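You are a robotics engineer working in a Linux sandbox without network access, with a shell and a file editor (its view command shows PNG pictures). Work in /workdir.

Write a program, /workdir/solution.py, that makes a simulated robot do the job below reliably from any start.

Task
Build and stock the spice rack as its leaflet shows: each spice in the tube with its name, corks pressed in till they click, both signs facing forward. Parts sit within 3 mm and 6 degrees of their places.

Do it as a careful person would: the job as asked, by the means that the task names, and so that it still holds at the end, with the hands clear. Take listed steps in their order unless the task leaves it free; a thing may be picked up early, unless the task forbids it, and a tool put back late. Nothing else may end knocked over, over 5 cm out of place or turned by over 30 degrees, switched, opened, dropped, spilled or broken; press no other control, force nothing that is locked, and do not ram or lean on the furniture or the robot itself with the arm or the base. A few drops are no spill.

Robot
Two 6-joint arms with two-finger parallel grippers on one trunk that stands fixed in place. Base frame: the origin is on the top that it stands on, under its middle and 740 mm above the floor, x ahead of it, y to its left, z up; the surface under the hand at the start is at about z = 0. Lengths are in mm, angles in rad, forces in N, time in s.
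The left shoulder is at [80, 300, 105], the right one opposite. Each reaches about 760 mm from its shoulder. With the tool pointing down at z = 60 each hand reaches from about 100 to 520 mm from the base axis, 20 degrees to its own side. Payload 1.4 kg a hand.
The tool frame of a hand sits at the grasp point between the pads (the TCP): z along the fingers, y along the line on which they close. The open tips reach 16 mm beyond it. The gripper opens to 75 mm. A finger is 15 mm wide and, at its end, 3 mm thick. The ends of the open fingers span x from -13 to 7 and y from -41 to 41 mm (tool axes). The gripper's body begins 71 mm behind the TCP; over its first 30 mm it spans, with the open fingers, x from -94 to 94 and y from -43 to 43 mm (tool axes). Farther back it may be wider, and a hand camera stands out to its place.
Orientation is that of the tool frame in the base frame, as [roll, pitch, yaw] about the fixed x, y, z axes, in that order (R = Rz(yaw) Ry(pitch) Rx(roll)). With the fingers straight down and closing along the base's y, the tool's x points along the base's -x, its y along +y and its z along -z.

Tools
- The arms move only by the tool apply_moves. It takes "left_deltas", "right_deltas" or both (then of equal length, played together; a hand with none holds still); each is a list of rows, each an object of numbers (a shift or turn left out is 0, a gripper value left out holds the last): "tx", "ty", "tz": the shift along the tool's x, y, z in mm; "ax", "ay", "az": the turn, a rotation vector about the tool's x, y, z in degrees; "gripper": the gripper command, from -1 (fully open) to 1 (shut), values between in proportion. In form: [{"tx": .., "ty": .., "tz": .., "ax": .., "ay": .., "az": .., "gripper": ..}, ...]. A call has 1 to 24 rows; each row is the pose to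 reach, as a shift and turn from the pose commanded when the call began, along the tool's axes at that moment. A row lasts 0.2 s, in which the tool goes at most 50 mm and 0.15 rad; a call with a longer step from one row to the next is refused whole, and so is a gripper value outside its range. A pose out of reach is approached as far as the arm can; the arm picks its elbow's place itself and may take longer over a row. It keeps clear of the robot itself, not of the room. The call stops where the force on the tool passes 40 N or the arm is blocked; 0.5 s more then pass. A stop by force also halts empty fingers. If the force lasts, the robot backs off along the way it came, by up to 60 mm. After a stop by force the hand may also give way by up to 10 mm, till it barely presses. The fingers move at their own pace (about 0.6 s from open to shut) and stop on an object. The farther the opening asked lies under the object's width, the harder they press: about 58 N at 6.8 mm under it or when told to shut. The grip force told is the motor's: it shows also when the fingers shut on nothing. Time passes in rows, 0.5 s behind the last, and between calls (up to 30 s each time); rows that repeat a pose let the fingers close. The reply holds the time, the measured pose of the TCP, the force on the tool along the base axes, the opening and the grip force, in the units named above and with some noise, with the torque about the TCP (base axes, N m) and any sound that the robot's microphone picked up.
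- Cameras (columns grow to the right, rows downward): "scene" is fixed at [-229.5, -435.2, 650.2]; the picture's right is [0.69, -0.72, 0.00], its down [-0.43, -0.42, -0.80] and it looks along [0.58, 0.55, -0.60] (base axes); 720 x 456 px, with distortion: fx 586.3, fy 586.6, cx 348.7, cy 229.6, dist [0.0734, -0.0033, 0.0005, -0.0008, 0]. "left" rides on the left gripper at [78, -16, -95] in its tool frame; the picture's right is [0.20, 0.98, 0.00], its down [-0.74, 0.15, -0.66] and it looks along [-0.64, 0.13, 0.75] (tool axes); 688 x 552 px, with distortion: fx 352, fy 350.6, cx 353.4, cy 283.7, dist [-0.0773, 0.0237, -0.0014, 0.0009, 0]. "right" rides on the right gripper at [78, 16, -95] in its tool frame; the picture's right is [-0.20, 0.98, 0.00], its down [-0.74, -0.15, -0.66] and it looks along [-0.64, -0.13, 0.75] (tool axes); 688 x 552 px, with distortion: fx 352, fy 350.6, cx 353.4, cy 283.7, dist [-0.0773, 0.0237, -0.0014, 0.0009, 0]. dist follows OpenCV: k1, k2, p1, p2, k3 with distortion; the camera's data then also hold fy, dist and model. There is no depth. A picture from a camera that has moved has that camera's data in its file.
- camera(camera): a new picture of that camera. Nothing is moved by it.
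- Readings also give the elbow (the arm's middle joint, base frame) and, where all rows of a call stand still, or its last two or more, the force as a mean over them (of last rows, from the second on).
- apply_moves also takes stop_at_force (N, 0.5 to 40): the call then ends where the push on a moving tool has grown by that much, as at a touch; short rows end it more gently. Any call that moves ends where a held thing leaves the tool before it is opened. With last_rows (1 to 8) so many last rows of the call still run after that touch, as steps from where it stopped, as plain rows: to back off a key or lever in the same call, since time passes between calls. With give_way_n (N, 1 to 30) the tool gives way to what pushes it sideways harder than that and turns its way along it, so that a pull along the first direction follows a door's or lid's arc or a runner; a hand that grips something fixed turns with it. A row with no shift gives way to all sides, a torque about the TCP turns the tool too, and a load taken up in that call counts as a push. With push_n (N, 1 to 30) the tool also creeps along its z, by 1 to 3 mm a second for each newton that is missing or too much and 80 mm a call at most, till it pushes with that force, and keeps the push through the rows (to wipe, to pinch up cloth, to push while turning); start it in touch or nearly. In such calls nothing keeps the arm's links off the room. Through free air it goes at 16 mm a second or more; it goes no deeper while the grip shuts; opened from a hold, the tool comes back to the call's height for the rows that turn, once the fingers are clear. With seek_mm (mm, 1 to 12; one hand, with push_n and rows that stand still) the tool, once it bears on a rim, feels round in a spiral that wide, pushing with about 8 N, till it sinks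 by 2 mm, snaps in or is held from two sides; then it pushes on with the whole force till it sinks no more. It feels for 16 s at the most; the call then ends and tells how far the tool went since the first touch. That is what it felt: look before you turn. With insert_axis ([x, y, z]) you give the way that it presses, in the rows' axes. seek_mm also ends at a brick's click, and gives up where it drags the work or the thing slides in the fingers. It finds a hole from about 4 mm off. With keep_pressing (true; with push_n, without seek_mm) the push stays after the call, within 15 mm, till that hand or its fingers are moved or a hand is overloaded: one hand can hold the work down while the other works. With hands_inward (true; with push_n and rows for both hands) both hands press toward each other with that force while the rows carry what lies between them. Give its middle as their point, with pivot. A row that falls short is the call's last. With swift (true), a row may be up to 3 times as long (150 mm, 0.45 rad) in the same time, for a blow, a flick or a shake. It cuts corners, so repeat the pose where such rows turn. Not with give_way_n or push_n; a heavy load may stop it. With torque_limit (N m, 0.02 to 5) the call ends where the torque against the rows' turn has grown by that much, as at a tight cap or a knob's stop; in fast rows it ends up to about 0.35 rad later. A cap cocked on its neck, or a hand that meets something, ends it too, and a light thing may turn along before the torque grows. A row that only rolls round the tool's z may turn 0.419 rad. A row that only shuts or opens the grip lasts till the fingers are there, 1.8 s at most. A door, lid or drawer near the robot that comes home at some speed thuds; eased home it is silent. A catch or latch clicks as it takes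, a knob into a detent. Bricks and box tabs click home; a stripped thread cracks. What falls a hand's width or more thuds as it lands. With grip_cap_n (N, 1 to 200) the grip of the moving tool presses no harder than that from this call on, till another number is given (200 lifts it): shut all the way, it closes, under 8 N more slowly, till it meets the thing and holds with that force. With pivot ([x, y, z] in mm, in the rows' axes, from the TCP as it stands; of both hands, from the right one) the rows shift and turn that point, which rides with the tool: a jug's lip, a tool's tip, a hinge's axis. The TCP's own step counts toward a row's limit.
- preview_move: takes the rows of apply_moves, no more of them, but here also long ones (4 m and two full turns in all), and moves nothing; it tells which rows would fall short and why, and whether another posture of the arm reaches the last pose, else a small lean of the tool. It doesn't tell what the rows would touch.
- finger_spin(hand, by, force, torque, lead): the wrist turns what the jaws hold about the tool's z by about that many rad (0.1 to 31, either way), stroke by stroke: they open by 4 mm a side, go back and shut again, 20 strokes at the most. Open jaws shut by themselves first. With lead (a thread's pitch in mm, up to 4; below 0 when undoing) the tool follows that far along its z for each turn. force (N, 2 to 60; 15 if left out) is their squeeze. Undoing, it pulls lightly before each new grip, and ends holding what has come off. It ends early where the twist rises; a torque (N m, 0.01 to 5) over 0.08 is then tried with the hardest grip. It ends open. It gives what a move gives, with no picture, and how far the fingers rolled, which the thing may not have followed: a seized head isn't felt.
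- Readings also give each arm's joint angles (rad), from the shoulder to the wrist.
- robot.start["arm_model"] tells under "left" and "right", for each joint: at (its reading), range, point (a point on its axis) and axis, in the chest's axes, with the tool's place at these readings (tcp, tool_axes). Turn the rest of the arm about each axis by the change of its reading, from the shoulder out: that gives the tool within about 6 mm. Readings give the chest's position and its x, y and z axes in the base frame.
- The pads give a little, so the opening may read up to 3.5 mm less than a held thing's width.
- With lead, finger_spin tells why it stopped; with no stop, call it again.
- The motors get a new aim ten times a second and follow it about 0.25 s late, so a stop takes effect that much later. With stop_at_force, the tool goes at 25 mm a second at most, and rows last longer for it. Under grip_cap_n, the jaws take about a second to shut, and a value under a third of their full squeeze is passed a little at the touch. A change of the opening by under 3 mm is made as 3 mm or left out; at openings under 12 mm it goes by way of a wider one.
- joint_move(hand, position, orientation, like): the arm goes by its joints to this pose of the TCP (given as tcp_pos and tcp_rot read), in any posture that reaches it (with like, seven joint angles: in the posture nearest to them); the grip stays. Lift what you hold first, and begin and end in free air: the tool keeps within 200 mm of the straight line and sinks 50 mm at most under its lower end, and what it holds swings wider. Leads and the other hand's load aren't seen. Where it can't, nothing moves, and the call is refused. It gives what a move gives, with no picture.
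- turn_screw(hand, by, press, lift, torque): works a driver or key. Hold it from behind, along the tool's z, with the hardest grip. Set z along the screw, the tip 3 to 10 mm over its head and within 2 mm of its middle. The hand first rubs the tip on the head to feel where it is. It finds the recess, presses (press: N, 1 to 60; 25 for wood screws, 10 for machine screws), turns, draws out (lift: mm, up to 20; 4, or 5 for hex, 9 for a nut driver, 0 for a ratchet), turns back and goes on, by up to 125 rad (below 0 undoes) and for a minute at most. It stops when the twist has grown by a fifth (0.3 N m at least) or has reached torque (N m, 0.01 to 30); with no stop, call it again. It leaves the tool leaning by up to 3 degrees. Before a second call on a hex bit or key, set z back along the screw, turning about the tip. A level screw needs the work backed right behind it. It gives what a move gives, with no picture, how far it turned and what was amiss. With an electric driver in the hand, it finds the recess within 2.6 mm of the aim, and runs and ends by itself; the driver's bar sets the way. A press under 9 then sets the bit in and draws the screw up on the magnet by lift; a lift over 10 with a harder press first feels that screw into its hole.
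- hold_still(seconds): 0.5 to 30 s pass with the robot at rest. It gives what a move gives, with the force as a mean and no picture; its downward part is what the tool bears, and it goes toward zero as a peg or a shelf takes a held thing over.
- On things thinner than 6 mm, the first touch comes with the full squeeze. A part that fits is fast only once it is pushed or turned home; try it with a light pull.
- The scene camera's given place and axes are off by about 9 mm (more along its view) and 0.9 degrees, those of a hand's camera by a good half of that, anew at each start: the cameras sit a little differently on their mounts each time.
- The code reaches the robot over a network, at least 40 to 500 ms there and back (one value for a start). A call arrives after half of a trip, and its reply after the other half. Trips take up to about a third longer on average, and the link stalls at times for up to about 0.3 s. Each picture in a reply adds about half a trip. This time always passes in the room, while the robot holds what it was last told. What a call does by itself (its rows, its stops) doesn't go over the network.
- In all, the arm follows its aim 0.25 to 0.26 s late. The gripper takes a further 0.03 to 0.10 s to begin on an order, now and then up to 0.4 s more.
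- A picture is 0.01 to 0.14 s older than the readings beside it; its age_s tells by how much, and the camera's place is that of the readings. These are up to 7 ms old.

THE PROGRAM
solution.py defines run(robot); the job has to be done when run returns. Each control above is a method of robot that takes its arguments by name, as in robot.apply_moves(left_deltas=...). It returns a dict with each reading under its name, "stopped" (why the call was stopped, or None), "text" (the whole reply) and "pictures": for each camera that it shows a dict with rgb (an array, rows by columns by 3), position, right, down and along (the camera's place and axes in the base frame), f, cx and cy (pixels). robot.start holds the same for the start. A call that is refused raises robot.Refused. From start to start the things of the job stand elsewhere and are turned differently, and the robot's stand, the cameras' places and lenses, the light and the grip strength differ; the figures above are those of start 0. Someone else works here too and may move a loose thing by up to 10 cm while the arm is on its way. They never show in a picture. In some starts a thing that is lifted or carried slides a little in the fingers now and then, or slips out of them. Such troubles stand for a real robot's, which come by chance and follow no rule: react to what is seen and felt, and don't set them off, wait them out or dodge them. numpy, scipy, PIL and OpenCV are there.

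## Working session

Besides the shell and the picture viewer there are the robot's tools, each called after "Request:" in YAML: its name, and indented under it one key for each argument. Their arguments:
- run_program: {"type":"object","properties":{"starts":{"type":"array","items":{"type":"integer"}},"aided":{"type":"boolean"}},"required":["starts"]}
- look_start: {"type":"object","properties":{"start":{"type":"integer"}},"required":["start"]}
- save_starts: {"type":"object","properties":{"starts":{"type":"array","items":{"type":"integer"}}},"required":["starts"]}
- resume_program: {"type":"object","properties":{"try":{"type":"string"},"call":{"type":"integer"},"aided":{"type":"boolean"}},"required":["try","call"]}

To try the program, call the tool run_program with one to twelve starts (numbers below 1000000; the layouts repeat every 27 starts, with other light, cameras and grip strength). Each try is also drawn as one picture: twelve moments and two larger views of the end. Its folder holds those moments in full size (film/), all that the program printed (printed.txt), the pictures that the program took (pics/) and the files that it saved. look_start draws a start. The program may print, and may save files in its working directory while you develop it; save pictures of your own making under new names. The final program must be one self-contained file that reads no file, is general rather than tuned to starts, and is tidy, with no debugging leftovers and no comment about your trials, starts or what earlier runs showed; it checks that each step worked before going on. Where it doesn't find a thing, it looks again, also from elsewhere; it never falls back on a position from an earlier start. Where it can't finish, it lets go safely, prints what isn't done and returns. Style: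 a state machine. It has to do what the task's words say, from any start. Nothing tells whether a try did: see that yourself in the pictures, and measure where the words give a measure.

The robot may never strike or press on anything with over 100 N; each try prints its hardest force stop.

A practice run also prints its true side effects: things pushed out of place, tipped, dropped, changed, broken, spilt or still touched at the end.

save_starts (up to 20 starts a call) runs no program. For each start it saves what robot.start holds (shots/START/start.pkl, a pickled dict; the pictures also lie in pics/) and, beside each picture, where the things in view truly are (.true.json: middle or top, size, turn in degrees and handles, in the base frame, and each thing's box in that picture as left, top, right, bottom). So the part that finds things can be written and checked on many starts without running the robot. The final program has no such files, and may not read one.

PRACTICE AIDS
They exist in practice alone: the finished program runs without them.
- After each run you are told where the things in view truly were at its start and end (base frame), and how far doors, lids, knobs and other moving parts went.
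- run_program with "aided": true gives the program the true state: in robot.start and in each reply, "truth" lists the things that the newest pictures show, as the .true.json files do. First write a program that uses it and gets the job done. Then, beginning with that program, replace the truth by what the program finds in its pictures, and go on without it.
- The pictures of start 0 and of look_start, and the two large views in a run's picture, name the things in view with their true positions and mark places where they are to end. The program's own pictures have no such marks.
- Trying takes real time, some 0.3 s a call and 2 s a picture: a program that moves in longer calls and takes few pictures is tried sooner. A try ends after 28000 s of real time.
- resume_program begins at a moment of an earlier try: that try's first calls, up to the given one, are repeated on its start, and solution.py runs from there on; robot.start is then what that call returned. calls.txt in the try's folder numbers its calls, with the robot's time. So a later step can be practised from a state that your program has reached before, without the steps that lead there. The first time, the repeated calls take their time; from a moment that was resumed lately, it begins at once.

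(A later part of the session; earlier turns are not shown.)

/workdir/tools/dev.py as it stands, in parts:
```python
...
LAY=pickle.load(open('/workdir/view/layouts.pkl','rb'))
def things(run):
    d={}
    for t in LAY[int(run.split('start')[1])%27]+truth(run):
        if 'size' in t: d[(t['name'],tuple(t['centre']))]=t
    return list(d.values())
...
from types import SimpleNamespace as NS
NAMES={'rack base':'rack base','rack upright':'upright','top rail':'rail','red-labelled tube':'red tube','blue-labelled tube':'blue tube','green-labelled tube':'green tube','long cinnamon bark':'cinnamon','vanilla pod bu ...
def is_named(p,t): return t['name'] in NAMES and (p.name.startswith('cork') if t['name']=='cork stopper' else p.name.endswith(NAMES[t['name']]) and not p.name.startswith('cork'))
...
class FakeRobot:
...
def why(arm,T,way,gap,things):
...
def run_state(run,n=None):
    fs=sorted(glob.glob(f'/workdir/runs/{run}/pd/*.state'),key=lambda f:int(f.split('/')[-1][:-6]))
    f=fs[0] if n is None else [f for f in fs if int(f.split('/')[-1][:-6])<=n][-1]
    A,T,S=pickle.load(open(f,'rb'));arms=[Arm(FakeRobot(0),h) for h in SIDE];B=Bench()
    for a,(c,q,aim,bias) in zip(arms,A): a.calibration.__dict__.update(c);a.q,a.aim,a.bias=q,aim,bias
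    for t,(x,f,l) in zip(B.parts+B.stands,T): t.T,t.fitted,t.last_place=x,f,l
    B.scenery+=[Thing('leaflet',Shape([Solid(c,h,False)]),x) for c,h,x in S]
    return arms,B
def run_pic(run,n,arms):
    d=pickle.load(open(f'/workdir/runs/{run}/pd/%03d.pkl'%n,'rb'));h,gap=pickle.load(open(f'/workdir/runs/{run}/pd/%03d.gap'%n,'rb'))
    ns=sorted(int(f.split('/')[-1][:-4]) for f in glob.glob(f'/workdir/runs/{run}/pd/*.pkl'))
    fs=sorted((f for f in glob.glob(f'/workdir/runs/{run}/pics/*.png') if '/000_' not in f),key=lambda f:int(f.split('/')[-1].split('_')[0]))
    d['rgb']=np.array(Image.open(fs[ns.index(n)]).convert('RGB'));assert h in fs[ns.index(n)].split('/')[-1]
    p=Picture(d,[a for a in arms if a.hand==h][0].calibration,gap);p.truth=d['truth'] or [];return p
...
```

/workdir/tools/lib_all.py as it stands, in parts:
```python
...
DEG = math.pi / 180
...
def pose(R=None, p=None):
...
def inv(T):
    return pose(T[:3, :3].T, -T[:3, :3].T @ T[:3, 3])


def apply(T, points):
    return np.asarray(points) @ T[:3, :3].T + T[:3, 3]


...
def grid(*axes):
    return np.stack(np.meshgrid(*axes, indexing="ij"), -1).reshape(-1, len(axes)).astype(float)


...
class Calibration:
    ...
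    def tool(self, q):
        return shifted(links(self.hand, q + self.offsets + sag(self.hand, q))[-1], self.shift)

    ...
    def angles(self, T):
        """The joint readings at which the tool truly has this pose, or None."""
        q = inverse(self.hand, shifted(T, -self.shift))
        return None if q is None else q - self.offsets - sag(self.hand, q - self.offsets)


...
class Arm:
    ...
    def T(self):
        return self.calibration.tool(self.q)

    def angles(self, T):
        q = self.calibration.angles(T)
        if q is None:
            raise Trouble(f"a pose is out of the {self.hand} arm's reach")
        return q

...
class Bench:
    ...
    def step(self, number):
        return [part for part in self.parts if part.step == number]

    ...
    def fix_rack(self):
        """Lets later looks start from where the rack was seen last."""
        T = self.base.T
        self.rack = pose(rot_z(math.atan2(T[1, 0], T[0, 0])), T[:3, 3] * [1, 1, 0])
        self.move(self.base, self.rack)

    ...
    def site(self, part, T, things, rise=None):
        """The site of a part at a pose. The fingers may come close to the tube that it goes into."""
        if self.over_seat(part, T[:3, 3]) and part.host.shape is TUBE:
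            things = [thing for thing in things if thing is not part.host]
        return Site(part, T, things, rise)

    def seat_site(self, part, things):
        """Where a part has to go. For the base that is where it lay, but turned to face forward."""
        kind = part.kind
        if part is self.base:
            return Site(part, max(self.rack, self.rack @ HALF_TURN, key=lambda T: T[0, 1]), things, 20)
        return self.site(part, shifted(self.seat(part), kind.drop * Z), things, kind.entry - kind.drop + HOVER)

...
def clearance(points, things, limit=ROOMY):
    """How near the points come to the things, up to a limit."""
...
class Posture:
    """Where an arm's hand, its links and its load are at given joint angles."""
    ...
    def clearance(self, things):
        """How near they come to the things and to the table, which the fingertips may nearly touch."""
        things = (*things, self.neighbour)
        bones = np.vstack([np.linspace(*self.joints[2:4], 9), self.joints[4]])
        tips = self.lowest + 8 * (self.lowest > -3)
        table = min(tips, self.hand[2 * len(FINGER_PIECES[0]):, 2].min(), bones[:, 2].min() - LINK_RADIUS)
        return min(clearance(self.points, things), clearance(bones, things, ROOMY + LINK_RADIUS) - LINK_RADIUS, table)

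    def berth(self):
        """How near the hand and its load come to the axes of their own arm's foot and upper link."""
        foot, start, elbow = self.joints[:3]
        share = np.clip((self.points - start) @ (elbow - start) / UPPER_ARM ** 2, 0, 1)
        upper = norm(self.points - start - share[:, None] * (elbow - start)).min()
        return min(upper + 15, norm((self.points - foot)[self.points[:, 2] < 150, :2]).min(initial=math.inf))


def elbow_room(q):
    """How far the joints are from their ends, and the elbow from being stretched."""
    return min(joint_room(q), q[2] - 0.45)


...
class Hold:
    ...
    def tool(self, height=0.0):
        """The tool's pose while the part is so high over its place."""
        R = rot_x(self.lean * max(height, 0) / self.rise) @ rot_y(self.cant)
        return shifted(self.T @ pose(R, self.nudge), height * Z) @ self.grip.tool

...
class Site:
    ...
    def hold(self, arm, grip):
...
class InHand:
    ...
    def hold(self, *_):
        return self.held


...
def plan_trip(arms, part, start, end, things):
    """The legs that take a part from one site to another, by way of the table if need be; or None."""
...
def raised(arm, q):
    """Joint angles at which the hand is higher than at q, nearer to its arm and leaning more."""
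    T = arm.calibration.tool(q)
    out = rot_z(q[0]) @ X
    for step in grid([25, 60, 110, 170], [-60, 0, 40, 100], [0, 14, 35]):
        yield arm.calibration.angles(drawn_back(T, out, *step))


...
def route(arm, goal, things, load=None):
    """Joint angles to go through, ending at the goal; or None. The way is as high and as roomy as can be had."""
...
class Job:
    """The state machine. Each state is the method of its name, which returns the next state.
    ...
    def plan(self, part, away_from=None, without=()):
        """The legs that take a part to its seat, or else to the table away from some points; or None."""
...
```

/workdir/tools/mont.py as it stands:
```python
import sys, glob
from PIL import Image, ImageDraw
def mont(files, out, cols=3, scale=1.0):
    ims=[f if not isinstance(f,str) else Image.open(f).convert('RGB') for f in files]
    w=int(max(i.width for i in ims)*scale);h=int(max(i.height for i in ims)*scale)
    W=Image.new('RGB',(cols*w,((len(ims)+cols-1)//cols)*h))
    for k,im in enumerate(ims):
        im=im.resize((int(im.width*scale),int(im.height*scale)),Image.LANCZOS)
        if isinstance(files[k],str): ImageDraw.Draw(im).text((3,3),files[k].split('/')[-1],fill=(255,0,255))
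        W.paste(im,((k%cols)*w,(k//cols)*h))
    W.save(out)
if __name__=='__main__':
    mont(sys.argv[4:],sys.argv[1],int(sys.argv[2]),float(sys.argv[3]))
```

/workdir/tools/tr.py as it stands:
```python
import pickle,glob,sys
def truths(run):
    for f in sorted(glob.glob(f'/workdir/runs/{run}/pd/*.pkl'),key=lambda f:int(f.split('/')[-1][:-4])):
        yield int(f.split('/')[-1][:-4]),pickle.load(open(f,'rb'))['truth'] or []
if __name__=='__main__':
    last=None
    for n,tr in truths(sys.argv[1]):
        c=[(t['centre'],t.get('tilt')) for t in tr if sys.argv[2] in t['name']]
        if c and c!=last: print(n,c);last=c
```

```bash
cd /workdir && tail -60 runs/017_start47/trace.txt; cat lib/10_geometry.py | sed -n 95,220p
```

```text
   sway [1.5 0.  0. ]
   sink 4.5 True [-0.2  0.4  4.7  0.2  0.  -0.2] [0. 0.]
   sink -2 True [ 0.8  0.1  0.5  0.4 -0.5 -0.1] [0. 0.]
   heard 427 snap 20
   pressed [-0.5 -0.3 -0.8  0.2  0.3  0. ]
RELEASE #428 t1265 r746 cork of the red tube
CHECK #430 t1269 r747 cork of the red tube
   pic 431
    locate_rack  sup 0.67 n 190 [ 0.3 -0.6  0.   0.   0.2 -0. ] w2.5
    judge:cork of the red tube sup 0.75 n 154 [ 0.4  1.  -0.1 -1.3  0.1  0. ] w1
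   plan cork of the blue tube l34(2.3,0.8) cpu97
REACH #431 t1269 r749 cork of the blue tube [543.6  -0.   -0.2]
   follow lag [-0.  -1.1  1.8 -1.1  0.1 -0.1]
   pic 434
    spot         sup 0.69 n 145 [ 0.2  2.8 -2.2 -0.1  0.4  0. ] w2.5
GRASP #434 t1278 r757 cork of the blue tube
   pic 439
    spot         sup 0.80 n 140 [ 0.7 -0.3 -0.2 -0.2  0.7  0. ] w1.5
   gap 28.0
   pic 445
    look_at_grip sup 0.81 n  80 [-0.1  0.  -0.7  0.1  0.3 -0.1] w2.5
CARRY #445 t1307 r770 cork of the blue tube
AIM #447 t1315 r776 cork of the blue tube 0
   pic 448
    look_at_grip sup 0.77 n  82 [-0.1  0.1  0.2  0.   0.2 -0. ] w2.5
    locate_rack  sup 0.69 n 244 [ 1.8 -1.4 -0.2 -0.1  0.2 -0.1] w2.5
    tube_sway    sup 0.55 n  73 [ 0.1 -0.1  0.  -0.5 -0.2  0. ] w0.5
   sway [0.8 0.3 0. ]
   pic 452
    look_at_grip sup 0.78 n  82 [-0.1  0.1  0.1  0.   0.  -0. ] w2.5
    locate_rack  sup 0.67 n 259 [ 1.9 -0.5  0.2 -0.1  0.3  0.1] w2.5
    tube_sway    sup 0.59 n  69 [ 0.1 -0.1  0.  -0.5  0.   0. ] w0.5
   sway [ 0.8 -0.1  0. ]
   sink 4.5 True [0.3 0.1 4.2 0.1 0.1 0.1] [0. 0.]
   sink -2 True [ 1.  -0.1  1.2 -0.3 -0.5  0.1] [0. 0.]
   heard 457 snap 20
   pressed [-2.3  0.9 -0.3 -0.2  0.1  0.8]
RELEASE #458 t1364 r813 cork of the blue tube
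CHECK #460 t1368 r815 cork of the blue tube
   pic 461
    locate_rack  sup 0.69 n 276 [ 0.1  1.6  0.6 -0.1  0.2  0.1] w2.5
    judge:cork of the blue tube sup 0.71 n 144 [ 0.3  0.4 -0.1 -0.9  0.5  0. ] w1
   plan cork of the green tube l6(2.7,1.0) cpu104
REACH #464 t1368 r819 cork of the green tube [123.8 197.2   0.1]
   pic 467
    spot         sup 0.65 n 150 [ 4.6 -8.   4.4 -0.   0.2  0. ] w5
  TROUBLE the cork of the green tube has been moved
RECOVER #467 t1375 r823 cork of the green tube
   plan cork of the green tube l6(1.8,1.0) cpu107
REACH #470 t1375 r826 cork of the green tube [128.4 189.3   4.4]
   pic 473
    spot         sup 0.13 n 150 [ 3.5  7.4  2.7 -0.   0.   0. ] w2.5
  TROUBLE the cork of the green tube isn't where it was
RECOVER #473 t1380 r829 cork of the green tube
SEARCH #473 t1380 r829 cork of the green tube
   sightings cork of the green tube 46@127,288,0(-24,-68)
   plan cork of the green tube NONE cpu119
   plan cork of the green tube NONE cpu124
GIVE_UP #488 t1420 r866 cork of the green tube
END t1441 r872 cpu125 mem357 calls490

def norm(v):
    return np.linalg.norm(v, axis=-1)


def unit(v):
    v = np.asarray(v, float)
    return v / np.maximum(norm(v), 1e-9)[..., None]


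def angle_between(u, v):
    return math.acos(np.clip(unit(u) @ unit(v), -1, 1))


def cross_matrix(v):
    return np.cross(np.eye(3), v[..., None, :])


def grid(*axes):
    return np.stack(np.meshgrid(*axes, indexing="ij"), -1).reshape(-1, len(axes)).astype(float)


# ---------------------------------------------------------------------------------------------
# Kinematics
# ---------------------------------------------------------------------------------------------

SIDE = {"left": 1.0, "right": -1.0}
JOINT_LOW = np.array([-2.58, -1.535, 0.035, -1.535, -1.535, -2.059])
JOINT_HIGH = np.array([2.58, 2.059, 3.054, 1.535, 1.535, 2.059])
JOINT_AXIS = (2, 1, 1, 1, 0, 2)
UPPER_ARM = 264.0
FOREARM = np.array([-60.0, 0.0, 245.0])
WRIST = 74.0
TOOL = np.array([44.0, 0.0, 166.3])
LINK_MASSES = ((1, 1.47, (0, 0, 132)), (2, 0.98, (-55, 0, 121)), (3, 0.47, (0, 0, 55)),
               (4, 0.40, (20, 0, 5)), (5, 0.75, (5, 0, 85)))
FLEX = np.array([0, 0.035, 0.06, 0.2, 0.7, 0]) * DEG
STIFFNESS = np.array([80, 80, 80, 10, 10, 10]) * 1000.0


def shoulder(hand):
    return np.array([60.0, 300.0 * SIDE[hand], 105.0])


def links(hand, q):
    """The frames of the six links, and last that of the tool."""
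    steps = (pose(rot_z(q[0]), shoulder(hand)), pose(rot_y(q[1]), 20 * X), pose(rot_y(q[2]), UPPER_ARM * Z),
             pose(rot_y(q[3]), FOREARM), pose(rot_x(q[4]), WRIST * Z), pose(rot_z(q[5])), pose(None, TOOL))
    return list(itertools.accumulate(steps, np.matmul))


def inverse(hand, T):
    """The elbow-up joint angles for a tool pose, or None if it is too far off."""
    w = T[:3, 3] - T[:3, :3] @ TOOL - shoulder(hand)
    swing = math.atan2(w[1], w[0])
    M = rot_z(-swing) @ T[:3, :3]
    pitch = math.atan2(M[0, 2], M[2, 2]) % (2 * math.pi)
    out = math.hypot(w[0], w[1]) - 20 - WRIST * math.sin(pitch)
    up = w[2] - WRIST * math.cos(pitch)
    fore = math.hypot(FOREARM[0], FOREARM[2])
    c = (out * out + up * up - UPPER_ARM ** 2 - fore ** 2) / (2 * UPPER_ARM * fore)
    if abs(c) > 1:
        return None
    bend = math.acos(c)
    lift = math.atan2(out, up) - math.atan2(fore * math.sin(bend), UPPER_ARM + fore * c)
    elbow = bend + math.atan2(-FOREARM[0], FOREARM[2])
    return np.array([swing, lift, elbow, pitch - lift - elbow, -math.asin(max(-1.0, min(1.0, M[1, 2]))),
                     math.atan2(M[1, 0], M[1, 1])])


def joint_room(q):
    return float(min((q - JOINT_LOW).min(), (JOINT_HIGH - q).min()))


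def jacobian(hand, q, point):
    """How a point that rides on the tool moves with each joint, in mm a rad."""
    frames = links(hand, q)
    p = apply(frames[-1], point)
    return np.array([np.cross(frame[:3, axis], p - frame[:3, 3]) for frame, axis in zip(frames, JOINT_AXIS)]).T


def sag(hand, q):
    """How far each joint bends under the weight of the arm."""
    frames = links(hand, q)
    torque = np.zeros(6)
    for link, mass, centre in LINK_MASSES:
        p = apply(frames[link], centre)
        for j in range(link + 1):
            lever, axis = p - frames[j][:3, 3], frames[j][:3, JOINT_AXIS[j]]
            torque[j] += 9.81e-3 * mass * (lever[0] * axis[1] - lever[1] * axis[0])
    return FLEX * torque


def polar_pose(hand, swing, out, height, tilt, roll=0, side=0):
    """A tool pose around an arm's own axis; the angles are in degrees."""
    R = rot_z(swing * DEG) @ rot_y(math.pi - tilt * DEG) @ rot_x(side * DEG) @ rot_z(roll * DEG)
    return pose(R, shoulder(hand) * [1, 1, 0] + rot_z(swing * DEG) @ [out, 0, height])


class Calibration:
    """What turns an arm's readings into the true poses of its tool and its camera."""

    def __init__(self, hand, told_mount):
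        self.hand = hand
        self.told_mount = told_mount
        self.mount = told_mount
        self.offsets = np.zeros(6)
        self.shift = np.zeros(3)

    def set_errors(self, offsets, miss_at_home):
        """The readings are nearly right about the tool's place in the middle of the arm's range."""
        home = polar_pose(self.hand, 0, 340, 120, 0)
        self.offsets, self.shift = offsets, np.zeros(3)
        self.shift = home[:3, 3] + miss_at_home - self.tool(inverse(self.hand, home))[:3, 3]

    def tool(self, q):
        return shifted(links(self.hand, q + self.offsets + sag(self.hand, q))[-1], self.shift)

    def camera(self, q):
        return self.tool(q) @ self.mount

    def angles(self, T):
        """The joint readings at which the tool truly has this pose, or None."""
        q = inverse(self.hand, shifted(T, -self.shift))
        return None if q is None else q - self.offsets - sag(self.hand, q - self.offsets)
```

```bash
cd /workdir && ls runs/017_start47/mk | tail -5; ls runs/017_start47/ ; tools/py - <<'E'
from dev import *
ims=[Image.open(f'/workdir/runs/017_start47/mk/{n}.jpg') for n in (467,473)]
W=Image.new('RGB',(688*2,552));[W.paste(i,(688*k,0)) for k,i in enumerate(ims)];W.save('/workdir/view/a.png')
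E
python tools/tr.py 017_start47 cork | tail -12
```

```text
448.jpg
452.jpg
461.jpg
467.jpg
473.jpg
calls.txt
film
film.png
mk
pd
pics
printed.txt
solution.py
trace.txt
5 [([353.0, -46.0, 13.0], 0), ([544.0, 1.0, 13.0], 0), ([130.0, 190.0, 13.0], 0)]
414 [([352.0, -45.0, 28.0], 1), ([544.0, 1.0, 13.0], 0), ([130.0, 190.0, 13.0], 0)]
416 [([374.0, 329.0, 136.0], 1), ([544.0, 1.0, 13.0], 0), ([130.0, 190.0, 13.0], 0)]
420 [([373.0, 330.0, 132.0], 1), ([544.0, 1.0, 13.0], 0), ([130.0, 190.0, 13.0], 0)]
431 [([374.0, 330.0, 117.0], 0), ([544.0, 1.0, 13.0], 0), ([130.0, 190.0, 13.0], 0)]
445 [([374.0, 330.0, 117.0], 0), ([544.0, 1.0, 33.0], 0), ([130.0, 190.0, 13.0], 0)]
448 [([374.0, 330.0, 117.0], 0), ([376.0, 279.0, 137.0], 1), ([130.0, 190.0, 13.0], 0)]
452 [([374.0, 330.0, 117.0], 0), ([377.0, 279.0, 130.0], 1), ([130.0, 190.0, 13.0], 0)]
461 [([374.0, 330.0, 117.0], 0), ([376.0, 279.0, 117.0], 0), ([130.0, 190.0, 13.0], 0)]
473 [([374.0, 330.0, 117.0], 0), ([376.0, 279.0, 117.0], 0), ([130.0, 280.0, 13.0], 0)]
```

View /workdir/view/a.png

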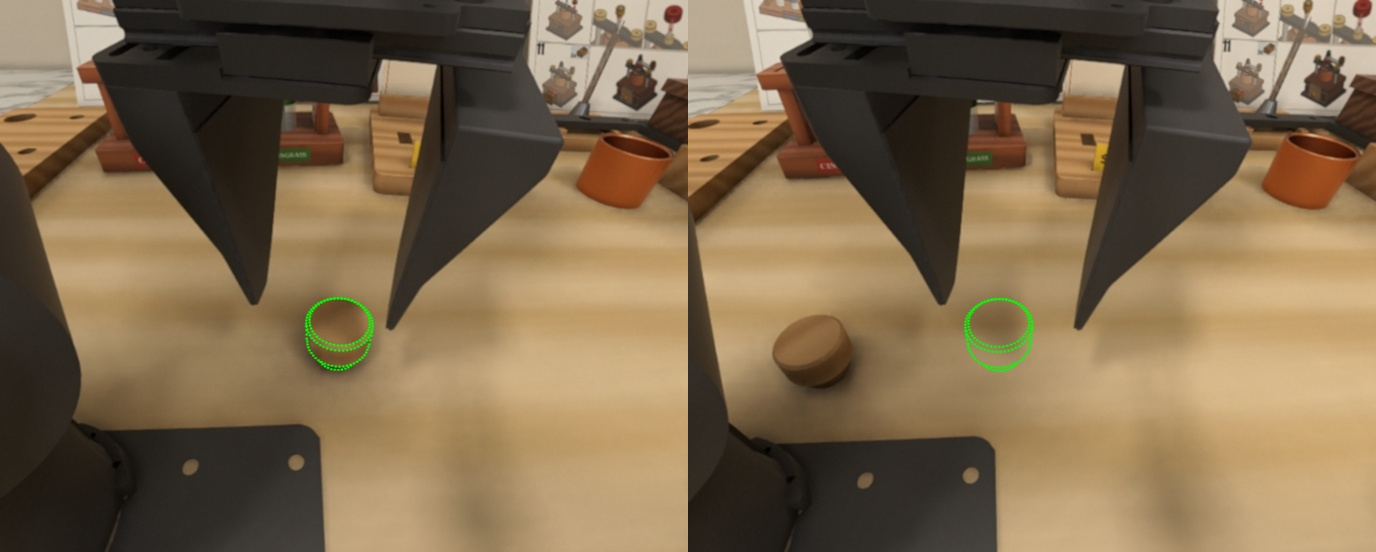

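```bash
cd /workdir && sed -n 1,45p runs/017_start46/trace.txt | cut -c1-150; python tools/tr.py 017_start46 "rack base" | head; grep -l "left the fingers\|left the tool\|leaves" runs/01[3-7]*/trace.txt; grep -h "STOPPED" runs/01[3-7]*/trace.txt | cut -c1-200 | head
```

```text
WAKE #0 t0 r0 
SURVEY #20 t29 r13 
   sightings top rail 84@255,74,0(-42,-86)
   sightings header sign 68@397,-131,6(-20,-47)
   sightings left upright 71@326,-95,7(-56,-112) 68@320,-151,7(-52,-104)
   sightings price sign 69@256,-117,6(-31,-82)
   sightings cinnamon 75@427,249,4(-55,-101) 66@247,249,4(-13,-83) 62@337,249,4(-33,-75)
   sightings red tube 69@179,66,1(2,-54) 67@352,353,0(-86,-124) 65@118,130,1(0,14)
   sightings cork of the red tube 63@152,-68,0(-32,-76) 55@117,54,1(-32,-77) 52@17,-95,0(-32,-79)
   plan rack base l0(0.3,0.5)|l0(0.6,0.3) cpu46
REACH #72 t147 r185 rack base [387.3  82.2  -0. ]
   pic 75
    spot         sup 0.81 n 290 [-1.7  0.   0.1 -0.2  0.6 -0.3] w2.5
GRASP #75 t183 r194 rack base
   pic 79
    spot         sup 0.79 n 238 [ 0.3  0.4  0.3 -0.   0.2  0.1] w1.5
   gap 28.8
   follow lag [ 0.1  0.7  1.2 -1.9 -0.4  0.1]
   pic 84
    look_at_grip sup 0.77 n 240 [2.4 0.1 4.8 0.1 6.6 0.3] w5
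CARRY #84 t203 r203 rack base
REPLAN #84 t203 r203 rack base
   plan rack base l6(0.0,0.5)|l0(0.6,0.3) cpu46
CARRY #84 t203 r204 rack base
   STOPPED 85 stopped in row 4 (left hand): the held thing left the tool; the commanded pose is now the measured one
  TROUBLE the left arm was stopped: stopped in row 4 (left hand): the held thing left the tool; the commanded pose is now the measured one
RECOVER #85 t206 r205 rack base
   gap 0.0
SEARCH #88 t210 r206 rack base
   plan rack base l0(0.3,0.5)|l0(0.6,0.3) cpu51
REACH #102 t238 r223 rack base [387.5  84.6  -0. ]
   pic 107
    spot         sup 0.81 n 290 [-1.7 -0.3  0.2 -0.3  0.6 -0.7] w2.5
GRASP #107 t253 r228 rack base
   pic 111
    spot         sup 0.78 n 238 [ 0.2  0.4  0.2 -0.   0.3  0.1] w1.5
   gap 28.8
   follow lag [ 0.   0.9  1.  -1.9 -0.4  0. ]
   pic 116
    look_at_grip sup 0.77 n 243 [ 1.7  0.   4.1 -0.1  6.3  0.2] w5
CARRY #116 t275 r236 rack base
REPLAN #116 t275 r236 rack base
   plan rack base l6(0.0,0.5)|l0(0.6,0.3) cpu52
CARRY #116 t275 r236 rack base
SET_DOWN #118 t284 r241 rack base
5 [([387.0, 83.0, 11.0], 0)]
84 [([385.0, 84.0, 16.0], 6)]
90 [([387.0, 85.0, 11.0], 0)]
116 [([386.0, 85.0, 16.0], 6)]
119 [([299.0, 510.0, 22.0], 2)]
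130 [([306.0, 512.0, 11.0], 0)]
142 [([303.0, 511.0, 15.0], 5)]
144 [([385.0, 89.0, 21.0], 2)]
153 [([386.0, 85.0, 11.0], 0)]
runs/014_start46/trace.txt
runs/017_start46/trace.txt
   STOPPED 170 stopped in row 8 (left hand): the held thing left the tool; the commanded pose is now the measured one
   STOPPED 423 stopped in row 24 (right hand): the arm was blocked; the commanded pose is now the measured one
   STOPPED 436 stopped in row 24 (right hand): the arm was blocked; the commanded pose is now the measured one
   STOPPED 448 stopped in row 24 (right hand): the arm was blocked; the commanded pose is now the measured one
   STOPPED 459 stopped in row 24 (right hand): the arm was blocked; the commanded pose is now the measured one
   STOPPED 471 stopped in row 24 (right hand): the arm was blocked; the commanded pose is now the measured one
   STOPPED 483 stopped in row 24 (right hand): the arm was blocked; the commanded pose is now the measured one
   STOPPED 426 stopped in row 24 (right hand): the arm was blocked; the commanded pose is now the measured one
   STOPPED 85 stopped in row 4 (left hand): the held thing left the tool; the commanded pose is now the measured one
   STOPPED 483 stopped in row 24 (right hand): the arm was blocked (hand on something outside); the commanded pose is now the measured one
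```

```bash
cd /workdir && tools/py - <<'E'
from dev import *
arms,B=run_state('017_start47')
arms,B=run_state('017_start47',473)
B.fix_rack()
p=B.step(6)[2]
for xy in ((130,280),(127,288)):
    p.T=pose(None,(*xy,0));th=B.things(p)
    s=B.site(p,p.T,th)
    for a in arms:
        print(xy,a.hand,[round(s.hold(a,g).cost,1) for g in p.kind.grips[:8]])
    print(plan_trip(arms,p,s,B.seat_site(p,th),th) is not None)
p.T=pose(None,(130,280,0));s=B.site(p,p.T,th)
from collections import Counter
for a in arms:
  for g in p.kind.grips[:8]:
    print(a.hand,round(g.tool[2,2],2),Counter(why(a,T@g.tool,s.rise*Z,g.opening,th) for T in s.poses).most_common(30))
E
```

```text
(130, 280) left [inf, inf, inf, inf, inf, inf, inf, inf]
(130, 280) right [inf, inf, inf, inf, inf, inf, inf, inf]
False
(127, 288) left [inf, inf, inf, inf, inf, inf, inf, inf]
(127, 288) right [inf, inf, inf, inf, inf, inf, inf, inf]
False
left -1.0 [('berth', 18), ('arm fo:-2', 1), ('j6:-4', 1), ('j6:-32', 1), ('j6:-58', 1), ('j6:-27', 1), ('j6:-3', 1)]
left -0.99 [('berth', 17), ('j6:-3', 1), ('j6:-21', 1), ('j6:-41', 1), ('j6:-62', 1), ('j6:-42', 1), ('j6:-22', 1), ('j6:-4', 1)]
left -0.97 [('berth', 15), ('j6:-2', 1), ('j6:-17', 1), ('j6:-31', 1), ('j6:-46', 1), ('j6:-63', 1), ('j6:-49', 1), ('j6:-35', 1), ('j6:-20', 1), ('j6:-5', 1)]
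left -0.93 [('berth', 13), ('j6:-2', 1), ('j6:-14', 1), ('j6:-26', 1), ('j6:-37', 1), ('j6:-48', 1), ('j6:-64', 1), ('j6:-53', 1), ('j6:-42', 1), ('j6:-31', 1), ('j6:-19', 1), ('j6:-6', 1)]
left -0.88 [('berth', 11), ('j6:-3', 1), ('j6:-14', 1), ('j6:-24', 1), ('j6:-33', 1), ('j6:-41', 1), ('j6:-50', 1), ('j6:-65', 1), ('j6:-56', 1), ('j6:-48', 1), ('j6:-39', 1), ('j6:-30', 1), ('j6:-19', 1), ('j6:-8', 1)]
left -0.82 [('j4:1', 3), ('berth', 2), ('j4:0', 2), ('j6:-38', 2), ('j6:-45', 2), ('j6:-6', 1), ('j6:-15', 1), ('j6:-23', 1), ('j6:-31', 1), ('j6:-51', 1), ('j6:-65', 1), ('j6:-59', 1), ('j6:-52', 1), ('j6:-30', 1), ('j6:-22', 1), ('j6:-12', 1), ('j6:-2', 1), ('j2:0', 1)]
left -0.74 [('j6:-24', 2), ('j4:-13', 1), ('j4:-7', 1), ('j6:-6', 1), ('j6:-12', 1), ('j6:-18', 1), ('j6:-30', 1), ('j6:-36', 1), ('j6:-42', 1), ('j6:-47', 1), ('j6:-52', 1), ('j6:-66', 1), ('j6:-60', 1), ('j6:-55', 1), ('j6:-50', 1), ('j6:-44', 1), ('j6:-38', 1), ('j6:-32', 1), ('j6:-26', 1), ('j6:-20', 1), ('j6:-15', 1), ('j6:-13', 1), ('j6:-35', 1)]
left -0.66 [('j6:-49', 3), ('j6:-22', 2), ('j6:-32', 2), ('j6:-36', 2), ('j6:-45', 2), ('j6:-53', 2), ('j6:-30', 1), ('j6:-24', 1), ('j6:-28', 1), ('j6:-40', 1), ('j6:-66', 1), ('j6:-62', 1), ('j6:-58', 1), ('j6:-41', 1), ('j6:-37', 1), ('j6:-34', 1), ('j6:-50', 1)]
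right -1.0 [('reach', 24)]
right -0.99 [('reach', 24)]
right -0.97 [('reach', 24)]
right -0.93 [('reach', 24)]
right -0.88 [('reach', 24)]
right -0.82 [('reach', 18), ('arm fo:-37', 3), ('stretch', 1), ('arm fo:-49', 1), ('arm fo:-30', 1)]
right -0.74 [('reach', 17), ('arm fo:-67', 1), ('arm fo:-45', 1), ('arm fo:-37', 1), ('arm fo:-36', 1), ('arm fo:-25', 1), ('arm fo:-24', 1), ('stretch', 1)]
right -0.66 [('reach', 16), ('arm fo:-80', 1), ('arm fo:-68', 1), ('arm fo:-41', 1), ('arm fo:-35', 1), ('arm fo:-24', 1), ('arm fo:-22', 1), ('arm fo:-14', 1), ('arm fo:-10', 1)]
```

```bash
cd /workdir && grep -B12 -A8 "STOPPED 170" runs/014_start46/trace.txt | cut -c1-140; grep -c "been moved\|isn't where" runs/01[3-7]*/trace.txt | tr '\n' ' '; tools/py - <<'E'
from dev import *
arms,B=run_state('017_start45',465)
B.fix_rack()
part=B.step(7)[0]
j=Job(FakeRobot(0));j.arms=arms;j.bench=B
for a in arms: a.can_reach=lambda q:True
legs=j.plan(part);l=legs[0];a=l.pick.arm
print(l.pick.rise,l.place.rise,l.pick.back,l.place.back)
a.q=a.angles(l.pick.tool(l.pick.rise));a.gap=59.7
goal=a.angles(l.place.tool(l.place.rise))
load=apply(inv(l.pick.grip.tool),part.shape.cloud)
T0=part.T;part.T=None
th=B.things()
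print(np.degrees(a.q),np.degrees(goal),B.base.T[:3,3],T0[:3,3])
for q in (a.q,goal):
    P=Posture(a,q,a.gap,load);print(P.T[:3,3],P.clearance(th),P.berth(),P.lowest,[(t.name,round(P.clearance([t]),1)) for t in th if P.clearance([t])<P.clearance([])-0.1])
t=time.time();w=route(a,goal,th,load);print(w is not None,time.time()-t)
for nm,q0 in (('start',a.q),('goal',goal)):
  for st,q in zip(grid([25, 60, 110, 170], [-60, 0, 40, 100], [0, 14, 35]),raised(a,q0)):
    if q is not None and elbow_room(q)>2*DEG:
        P=Posture(a,q,a.gap,load)
        mid=[Posture(a,q0+(q-q0)*s,a.gap,load) for s in (.1,.2,.4,.6,.8)]
        print(nm,st,'%.0f %.0f'%(P.clearance(th),P.berth()),np.array([m.clearance(th) for m in mid]).round())
E
```

```text
   sightings 30@224,-163,0(-37,-89) 29@302,-247,0(-28,-68) 29@268,-203,0(-38,-89) 27@329,-327,0(-21,-46) 27@209,-140,0(-36,-85) 25@239,-205,
SEARCH #148 t388 r315 rack base
   follow lag [ 0.5  0.3  1.7  1.8 -4.   0.9]
   sightings 36@137,453,0(-34,-69) 35@142,518,0(-49,-96) 29@216,-145,0(-36,-85) 28@225,-163,0(-37,-88) 28@310,-281,0(-29,-66) 26@145,132,0(-
SEARCH #161 t425 r343 rack base
   follow lag [ 0.2  1.2  0.5 -1.3  2.3 -0.8]
   follow lag [-0.2  1.6  0.9  1.5 -6.2 -0.5]
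  TROUBLE the left arm fell short
RECOVER #165 t442 r356 rack base
SEARCH #165 t442 r356 rack base
   follow lag [-0.2  1.5  1.3  1.2 -5.8 -0.7]
   follow lag [ 0.1  0.7  0.7  0.1 -3.1  0.5]
   STOPPED 170 stopped in row 8 (left hand): the held thing left the tool; the commanded pose is now the measured one
  TROUBLE the left arm was stopped: stopped in row 8 (left hand): the held thing left the tool; the commanded pose is now the measured one
RECOVER #170 t453 r367 rack base
GIVE_UP #171 t454 r367 rack base
END t454 r367 cpu87 mem485 calls171
runs/013_start40/trace.txt:0 runs/013_start51/trace.txt:1 runs/014_start27/trace.txt:0 runs/014_start30/trace.txt:0 runs/014_start38/trace.txt:0 runs/014_start43/trace.txt:0 runs/014_start46/trace.txt:0 runs/014_start48/trace.txt:0 runs/016_start27/trace.txt:0 runs/016_start44/trace.txt:0 runs/016_start45/trace.txt:0 runs/016_start46/trace.txt:0 runs/016_start47/trace.txt:0 runs/016_start48/trace.txt:0 runs/017_start27/trace.txt:0 runs/017_start44/trace.txt:0 runs/017_start45/trace.txt:3 runs/017_start46/trace.txt:0 runs/017_start47/trace.txt:2 runs/017_start48/trace.txt:0 20 19.0 [-30.53   2.66  25.71] [-30.62   1.26  25.71]
[-43.97 -28.81 152.69  11.14 -29.61 -29.74] [ 20.12 -24.58 150.99   3.81  16.48  12.59] [392.35 364.83  -0.  ] [301.84 166.11   6.54]
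[294.04 166.81  59.02] 8.200584629607711 129.66696361043023 26.522842810287678 [('card stand', np.float64(8.2))]
[349.55 366.58  61.48] 4.766889688177326 125.51318519571183 28.976588761727605 [('rack base', np.float64(7.0)), ('top rail', np.float64(4.8)), ('red tube', np.float64(17.8)), ('blue tube', np.float64(20.0)), ('green tube', np.float64(17.7)), ('cork of the red tube', np.float64(21.1)), ('cork of the green tube', np.float64(21.1))]
False 12.46507716178894
start [ 25. -60.   0.] 25 186 [11. 14. 20. 25. 25.]
start [ 25. -60.  14.] 25 190 [10. 12. 16. 20. 25.]
start [ 25. -60.  35.] 2 155 [6. 5. 6. 3. 1.]
start [25.  0.  0.] 25 129 [11. 13. 18. 23. 25.]
start [25.  0. 14.] 25 135 [10. 13. 17. 22. 25.]
start [25. 40.  0.] 25 92 [11. 14. 19. 24. 25.]
start [25. 40. 14.] 25 97 [12. 16. 21. 25. 25.]
start [ 25. 100.   0.] -4 41 [14. 18. 25. 25. 11.]
start [ 25. 100.  14.] -1 44 [17. 24. 25. 25. 10.]
start [ 60. -60.   0.] 25 184 [15. 21. 25. 25. 25.]
start [ 60. -60.  14.] 25 191 [13. 19. 25. 25. 25.]
start [ 60. -60.  35.] 25 162 [11. 14. 22. 25. 25.]
start [60.  0.  0.] 25 126 [14. 20. 25. 25. 25.]
start [60.  0. 14.] 25 133 [14. 20. 25. 25. 25.]
start [60.  0. 35.] 12 108 [13. 18. 25. 25. 25.]
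start [60. 40.  0.] 25 89 [14. 21. 25. 25. 25.]
start [60. 40. 14.] 25 96 [15. 22. 25. 25. 25.]
start [60. 40. 35.] -2 77 [17. 25. 25. 25. 22.]
start [ 60. 100.   0.] -4 41 [16. 24. 25. 25. 14.]
start [ 60. 100.  14.] -1 44 [19. 25. 25. 25. 14.]
start [110. -60.   0.] 25 194 [19. 25. 25. 25. 25.]
start [110. -60.  14.] 25 191 [18. 25. 25. 25. 25.]
start [110. -60.  35.] 25 185 [16. 24. 25. 25. 25.]
start [110.   0.   0.] 25 140 [19. 25. 25. 25. 25.]
start [110.   0.  14.] 25 133 [19. 25. 25. 25. 25.]
start [110.   0.  35.] 25 140 [18. 25. 25. 25. 25.]
start [110.  40.   0.] 25 109 [19. 25. 25. 25. 25.]
start [110.  40.  14.] 25 97 [20. 25. 25. 25. 25.]
start [110.  40.  35.] 25 110 [21. 25. 25. 25. 25.]
start [110. 100.   0.] 5 50 [21. 25. 25. 25. 18.]
start [110. 100.  14.] -1 44 [23. 25. 25. 25. 20.]
start [170. -60.   0.] 25 211 [25. 25. 25. 25. 25.]
start [170. -60.  14.] 25 209 [24. 25. 25. 25. 25.]
start [170. -60.  35.] 25 215 [22. 25. 25. 25. 25.]
start [170.   0.   0.] 25 169 [25. 25. 25. 25. 25.]
start [170.   0.  14.] 25 159 [24. 25. 25. 25. 25.]
start [170.   0.  35.] 25 157 [23. 25. 25. 25. 25.]
start [170.  40.   0.] 25 144 [25. 25. 25. 25. 25.]
start [170.  40.  14.] 25 131 [25. 25. 25. 25. 25.]
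start [170.  40.  35.] 25 118 [25. 25. 25. 25. 25.]
start [170. 100.   0.] 25 114 [25. 25. 25. 25. 25.]
start [170. 100.  14.] 25 102 [25. 25. 25. 25. 25.]
start [170. 100.  35.] 17 62 [25. 25. 25. 25. 25.]
goal [ 25. -60.   0.] -13 182 [ -1.  -2.  -6. -12. -12.]
goal [ 25. -60.  14.] -13 192 [ -1.  -3.  -6. -11. -11.]
goal [ 25. -60.  35.] -15 181 [ -5.  -6. -12. -12. -12.]
goal [25.  0.  0.] 1 123 [3. 3. 3. 1. 1.]
goal [25.  0. 14.] 1 132 [3. 3. 1. 0. 0.]
goal [25. 40.  0.] 25 85 [ 7. 10. 16. 23. 25.]
goal [25. 40. 14.] 25 92 [ 7. 10. 17. 24. 25.]
goal [ 25. 100.   0.] -18 27 [12. 18. 25. 21.  1.]
goal [ 25. 100.  14.] -12 33 [12. 23. 25. 17.  0.]
goal [ 60. -60.   0.] -5 181 [ -2.  -4.  -6. -10. -11.]
goal [ 60. -60.  14.] -6 189 [ -2.  -5.  -6. -11. -10.]
goal [ 60. -60.  35.] -5 185 [ -4.  -6. -11. -12.  -9.]
goal [60.  0.  0.] 12 121 [ 2.  1. -1.  7.  8.]
goal [60.  0. 14.] 8 131 [ 3.  0. -0.  4.  3.]
goal [60. 40.  0.] 25 82 [ 6.  7. 13. 24. 25.]
goal [60. 40. 14.] 25 92 [ 6.  8. 15. 25. 25.]
goal [ 60. 100.   0.] -18 27 [10. 16. 25. 25.  4.]
goal [ 60. 100.  14.] -12 33 [10. 19. 25. 23.  5.]
goal [110. -60.   0.] 11 191 [ -4.  -4.  -6. -11.  -2.]
goal [110. -60.  14.] 16 188 [ -4.  -4.  -6. -10.   0.]
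goal [110. -60.  35.] 25 205 [ -5.  -6. -11.  -6.   5.]
goal [110.   0.   0.] 22 137 [ 1. -3.  3. 10. 15.]
goal [110.   0.  14.] 18 129 [ 1. -2.  1. 10. 10.]
goal [110.   0.  35.] 17 156 [ 0. -3. -3.  3.  1.]
goal [110.  40.   0.] 25 105 [ 3.  3. 16. 25. 25.]
goal [110.  40.  14.] 25 90 [ 3.  4. 15. 25. 25.]
goal [110.  40.  35.] 25 117 [ 3.  6. 13. 25. 25.]
goal [110. 100.   0.] 9 68 [ 6. 12. 25. 25.  9.]
goal [110. 100.  14.] -12 33 [ 7. 14. 25. 25. 11.]
goal [170. -60.   0.] 25 205 [ -4.  -4. -10.   1.  25.]
goal [170. -60.  14.] 25 205 [ -4.  -4. -10.  -1.  25.]
goal [170. -60.  35.] 25 216 [ -4.  -6. -11.   3.  25.]
goal [170.   0.   0.] 25 164 [-3.  0.  3.  5. 25.]
goal [170.   0.  14.] 25 153 [-3.  1.  4.  4. 25.]
goal [170.   0.  35.] 25 156 [-3. -0.  1.  3. 25.]
goal [170.  40.   0.] 25 139 [-1.  4. 15. 25. 25.]
goal [170.  40.  14.] 25 123 [-0.  6. 17. 23. 25.]
goal [170.  40.  35.] 25 117 [ 0.  5. 15. 22. 25.]
goal [170. 100.   0.] 25 108 [ 2. 11. 25. 25. 25.]
goal [170. 100.  14.] 25 91 [ 3. 13. 25. 25. 25.]
goal [170. 100.  35.] 15 60 [ 4. 13. 25. 25. 25.]
```

```bash
cd /workdir && free -m; cat tools/ed.py; grep -A22 "^BALANCE" runs/017_start27/trace.txt | cut -c1-120 | head -40; grep -B14 -A22 "missed the cork" runs/017_start46/trace.txt | cut -c1-130
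```

```text
               total        used        free      shared  buff/cache   available
Mem:            3984         382        3511          13         349        3602
Swap:              0           0           0
def sub(f,a,b,n=1):
    f=f if '/' in f else __import__('glob').glob(f'/workdir/lib/{f}*.py')[0]
    s=open(f).read(); assert s.count(a)>=1,(f,a); open(f,'w').write(s.replace(a,b,n))
def cut(f,a,b,new):
    """replace from the start of a up to (not including) b"""
    f=f if '/' in f else __import__('glob').glob(f'/workdir/lib/{f}*.py')[0]
    s=open(f).read(); i=s.index(a); j=s.index(b,i+1) if b else len(s); open(f,'w').write(s[:i]+new+s[j:])
BALANCE #578 t2006 r1198 header sign
   pic 584
    locate_rack  sup 0.77 n  61 [-1.8  0.2  1.4  0.1  0.  -0.3] w2.5
    lean         sup 0.83 n  48 [-0.6 -0.5 -0.3 -1.4 -0.1  0. ] w1
   lean -1.41
   gap 2.0
   pic 592
    locate_rack  sup 0.72 n  36 [-1.2 -0.   1.1  0.   0.  -0.3] w2.5
    lean         sup 0.62 n  48 [ 0.1  0.4  0.   1.4 -0.  -0.1] w1
   lean 2.63
   gap 2.0
   pic 600
    locate_rack  sup 0.77 n  44 [-1.   0.5  0.9  0.1  0.  -0.3] w2.5
    lean         sup 0.81 n  50 [ 0.   0.1  0.   1.1 -0.   0. ] w1
   lean 1.6
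   gap 2.0
   pic 608
    locate_rack  sup 0.72 n  32 [-1.2  0.   0.1  0.  -0.  -0.3] w2.5
    lean         sup 0.77 n  48 [ 0.1 -0.1 -0.   1.9  0.   0.2] w1
   lean 1.92
   gap 2.0
   pic 614
    locate_rack  sup 0.81 n  42 [-1.1  0.9  1.3  0.1  0.  -0.3] w2.5
--
BALANCE #654 t2241 r1354 header sign
   pic 659
    locate_rack  sup 0.64 n  84 [ 0.2 -1.2  0.2 -0.1 -0.   0.2] w2.5
    lean         sup 0.75 n  47 [-0.1 -0.4  0.2  1.8 -0.1 -0.1] w1
   lean 1.77
   gap 2.0
   pic 665
    locate_rack  sup 0.71 n  86 [ 0.  -0.8  0.3 -0.1  0.   0.2] w2.5
    lean         sup 0.82 n  59 [ 0.3 -0.5  0.1 -2.3 -0.  -0.2] w1
   lean -3.47
   gap 2.0
   pic 671
    locate_rack  sup 0.68 n  86 [ 0.4 -0.7  0.1 -0.1  0.   0.2] w2.5
    lean         sup 0.78 n  47 [-0.   0.2  0.   2.5  0.  -0. ] w1
   lean 1.99
   gap 2.0
CHECK #496 t1506 r861 cork of the blue tube
   pic 497
    locate_rack  sup 0.75 n 276 [ 0.9  1.4  0.8 -0.2 -0.   0.1] w2.5
    judge:cork of the blue tube sup 0.74 n 153 [ 0.2  0.7 -0.8 -0.4  0.   0. ] w1
   plan cork of the green tube r20(3.4,0.4) cpu96
REACH #497 t1506 r863 cork of the green tube [ 17.1 -95.3   0.3]
   pic 501
    spot         sup 0.81 n 159 [2.9 2.7 3.9 0.  0.4 0. ] w2.5
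GRASP #501 t1519 r869 cork of the green tube
   follow lag [ 1.2 -0.8  0.2  0.5  0.2  1.7]
   follow lag [ 4.8 -2.6 -6.6 10.3  0.2  5.5]
   pic 507
    spot         sup 0.81 n 157 [0.3 0.  0.1 0.  0.3 0. ] w1.5
   gap 0.0
  TROUBLE the fingers missed the cork of the green tube
RECOVER #512 t1531 r875 cork of the green tube
   follow lag [ 6.4 -2.1 -9.2 11.6  1.6  6.7]
SEARCH #514 t1535 r876 cork of the green tube
   follow lag [ 6.8 -2.6 -8.2  6.5  1.4  6.7]
  TROUBLE the right arm fell short
RECOVER #516 t1540 r879 cork of the green tube
SEARCH #516 t1540 r879 cork of the green tube
   sightings cork of the green tube 46@17,-100,0(-32,-78)
   plan cork of the green tube r21(1.7,0.4) cpu104
REACH #533 t1586 r905 cork of the green tube [  17.9 -100.1    0.1]
   pic 537
    spot         sup 0.83 n 115 [ 2.4  7.6  4.  -0.1  0.4  0. ] w2.5
GRASP #537 t1600 r910 cork of the green tube
   follow lag [ 1.4 -0.9  1.6  0.2  0.1  1.5]
   follow lag [ 2.9 -1.9 -1.5  4.4  0.   3. ]
   pic 543
    spot         sup 0.83 n 132 [ 1.2 -2.9  0.4 -0.   0.4  0. ] w1.5
   gap 28.1
   follow lag [ 2.9 -0.2 -2.2  4.1 -1.1  3. ]
   pic 550
    look_at_grip sup 0.86 n  90 [-2.1 -0.   0.7 -0.2  2.8  0.1] w5
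CARRY #550 t1616 r917 cork of the green tube
```

```bash
cd /workdir && sed -n '500,516p' runs/017_start46/calls.txt | cut -c1-260; tools/py - <<'E'
from dev import *
ims=[Image.open(f'/workdir/runs/017_start46/mk/{n}.jpg') for n in (501,507,543)]
W=Image.new('RGB',(688*3,552));[W.paste(i,(688*k,0)) for k,i in enumerate(ims)];W.resize((1548,414)).save('/workdir/view/a.png')
arms,B=run_state('017_start46',497)
for n in (501,507,537,543):
    p=run_pic('017_start46',n,arms);P=Posture(arms[1],p.q,p.gap);print(n,np.degrees(p.q),P.T[:3,3],P.T[:3,2],P.berth(),[(t.name,round(P.clearance([t]),1)) for t in B.things() if P.clearance([t])<P.clearance([])-0.1])
for s,L in sorted(LAY.items()) if isinstance(LAY,dict) else enumerate(LAY):
    print(s,[t['centre'][:2] for t in L if t['name']=='cork stopper' or 'tube' in t['name'] and t['centre'][2]<54 or t['name']=='top rail'].__repr__().replace('.0','').replace(' ',''))
E
```

```text
500 1519.1 s apply_moves
501 1519.4 s camera
502 1520.9 s apply_moves
503 1522.2 s apply_moves
504 1523.2 s apply_moves
505 1524.2 s apply_moves
506 1525.2 s apply_moves
507 1525.5 s camera
508 1526.8 s apply_moves
509 1527.8 s apply_moves
510 1528.8 s apply_moves
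511 1530.2 s apply_moves
512 1531.5 s apply_moves
513 1533.0 s apply_moves
514 1535.4 s apply_moves
515 1539.7 s apply_moves
516 1540.7 s joint_move
501 [109.27 -13.32 127.99  67.73  22.08  91.59] [ -1.56 -98.1   73.86] [ 0.34  0.11 -0.93] 155.3879731253935 [('post', np.float64(5.4))]
507 [109.15 -13.32 128.    67.73  22.07  91.49] [ -1.13 -98.08  73.85] [ 0.34  0.11 -0.93] 155.3270636967474 [('post', np.float64(5.4))]
537 [108.26 -12.12 131.64  66.2   20.47  90.45] [   1.84 -112.15   54.1 ] [ 0.33  0.05 -0.94] 144.17486703240738 [('cork of the green tube', np.float64(13.5)), ('post', np.float64(14.5))]
543 [105.65 -10.9  134.78  60.49  20.41  87.62] [   9.45 -106.86   36.66] [ 0.33  0.05 -0.94] 143.9708481244272 [('cork of the green tube', np.float64(-0.4)), ('post', np.float64(12.2))]
0 [[188,114],[369,361],[124,221],[218,-3],[133,-118],[144,-56]]
1 [[166,106],[137,399],[381,463],[180,-38],[231,-95],[148,-173]]
2 [[238,64],[261,277],[458,455],[167,316],[139,-160],[357,-184],[120,145]]
3 [[227,361],[307,669],[122,507],[178,535],[236,202],[218,83],[521,125]]
4 [[190,159],[164,298],[239,15],[121,-72],[139,0],[313,28]]
5 [[232,340],[95,509],[397,661],[312,660],[186,127],[147,444],[208,16]]
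6 [[203,378],[92,531],[338,670],[78,459],[234,122],[122,93],[102,172]]
7 [[245,56],[180,321],[353,363],[492,-188],[148,139],[152,-31]]
8 [[191,137],[269,363],[386,361],[212,-15],[128,7],[296,-15]]
9 [[172,273],[141,440],[150,555],[519,503],[160,-84],[181,51],[249,-9]]
10 [[188,112],[172,372],[162,297],[466,-19],[273,270],[183,-48]]
11 [[287,293],[503,556],[221,364],[222,28],[110,-22],[206,209]]
12 [[251,81],[275,364],[119,164],[181,145],[178,-89],[153,39],[169,-178]]
13 [[254,84],[144,130],[439,84],[149,216],[149,-151],[168,-53],[175,39]]
14 [[260,263],[100,451],[456,561],[337,564],[139,146],[211,-60],[109,34]]
15 [[156,48],[229,60],[469,37],[450,267],[209,-124],[280,-23],[195,-257]]
16 [[130,438],[214,709],[120,609],[125,673],[174,213],[116,100],[132,349]]
17 [[255,84],[166,315],[538,359],[174,166],[80,-100],[139,-36],[161,-187]]
18 [[284,376],[147,425],[203,438],[83,597],[217,103],[164,555],[206,280]]
19 [[256,76],[351,353],[118,130],[179,68],[119,56],[152,-69],[20,-95]]
20 [[250,290],[365,560],[139,495],[175,435],[353,-46],[544,1],[130,190]]
21 [[223,21],[61,124],[370,359],[119,154],[125,-153],[116,0],[622,-121]]
22 [[289,112],[204,414],[363,410],[150,213],[218,148],[137,-198],[203,-146]]
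23 [[156,431],[112,498],[390,658],[139,549],[221,215],[517,109],[190,367]]
24 [[245,67],[112,176],[254,356],[240,-80],[158,61],[171,-135],[239,-142]]
25 [[248,73],[101,158],[297,356],[124,66],[101,9],[245,-100],[256,-154]]
26 [[173,97],[397,362],[260,98],[302,363],[84,50],[508,-192],[236,40]]
```

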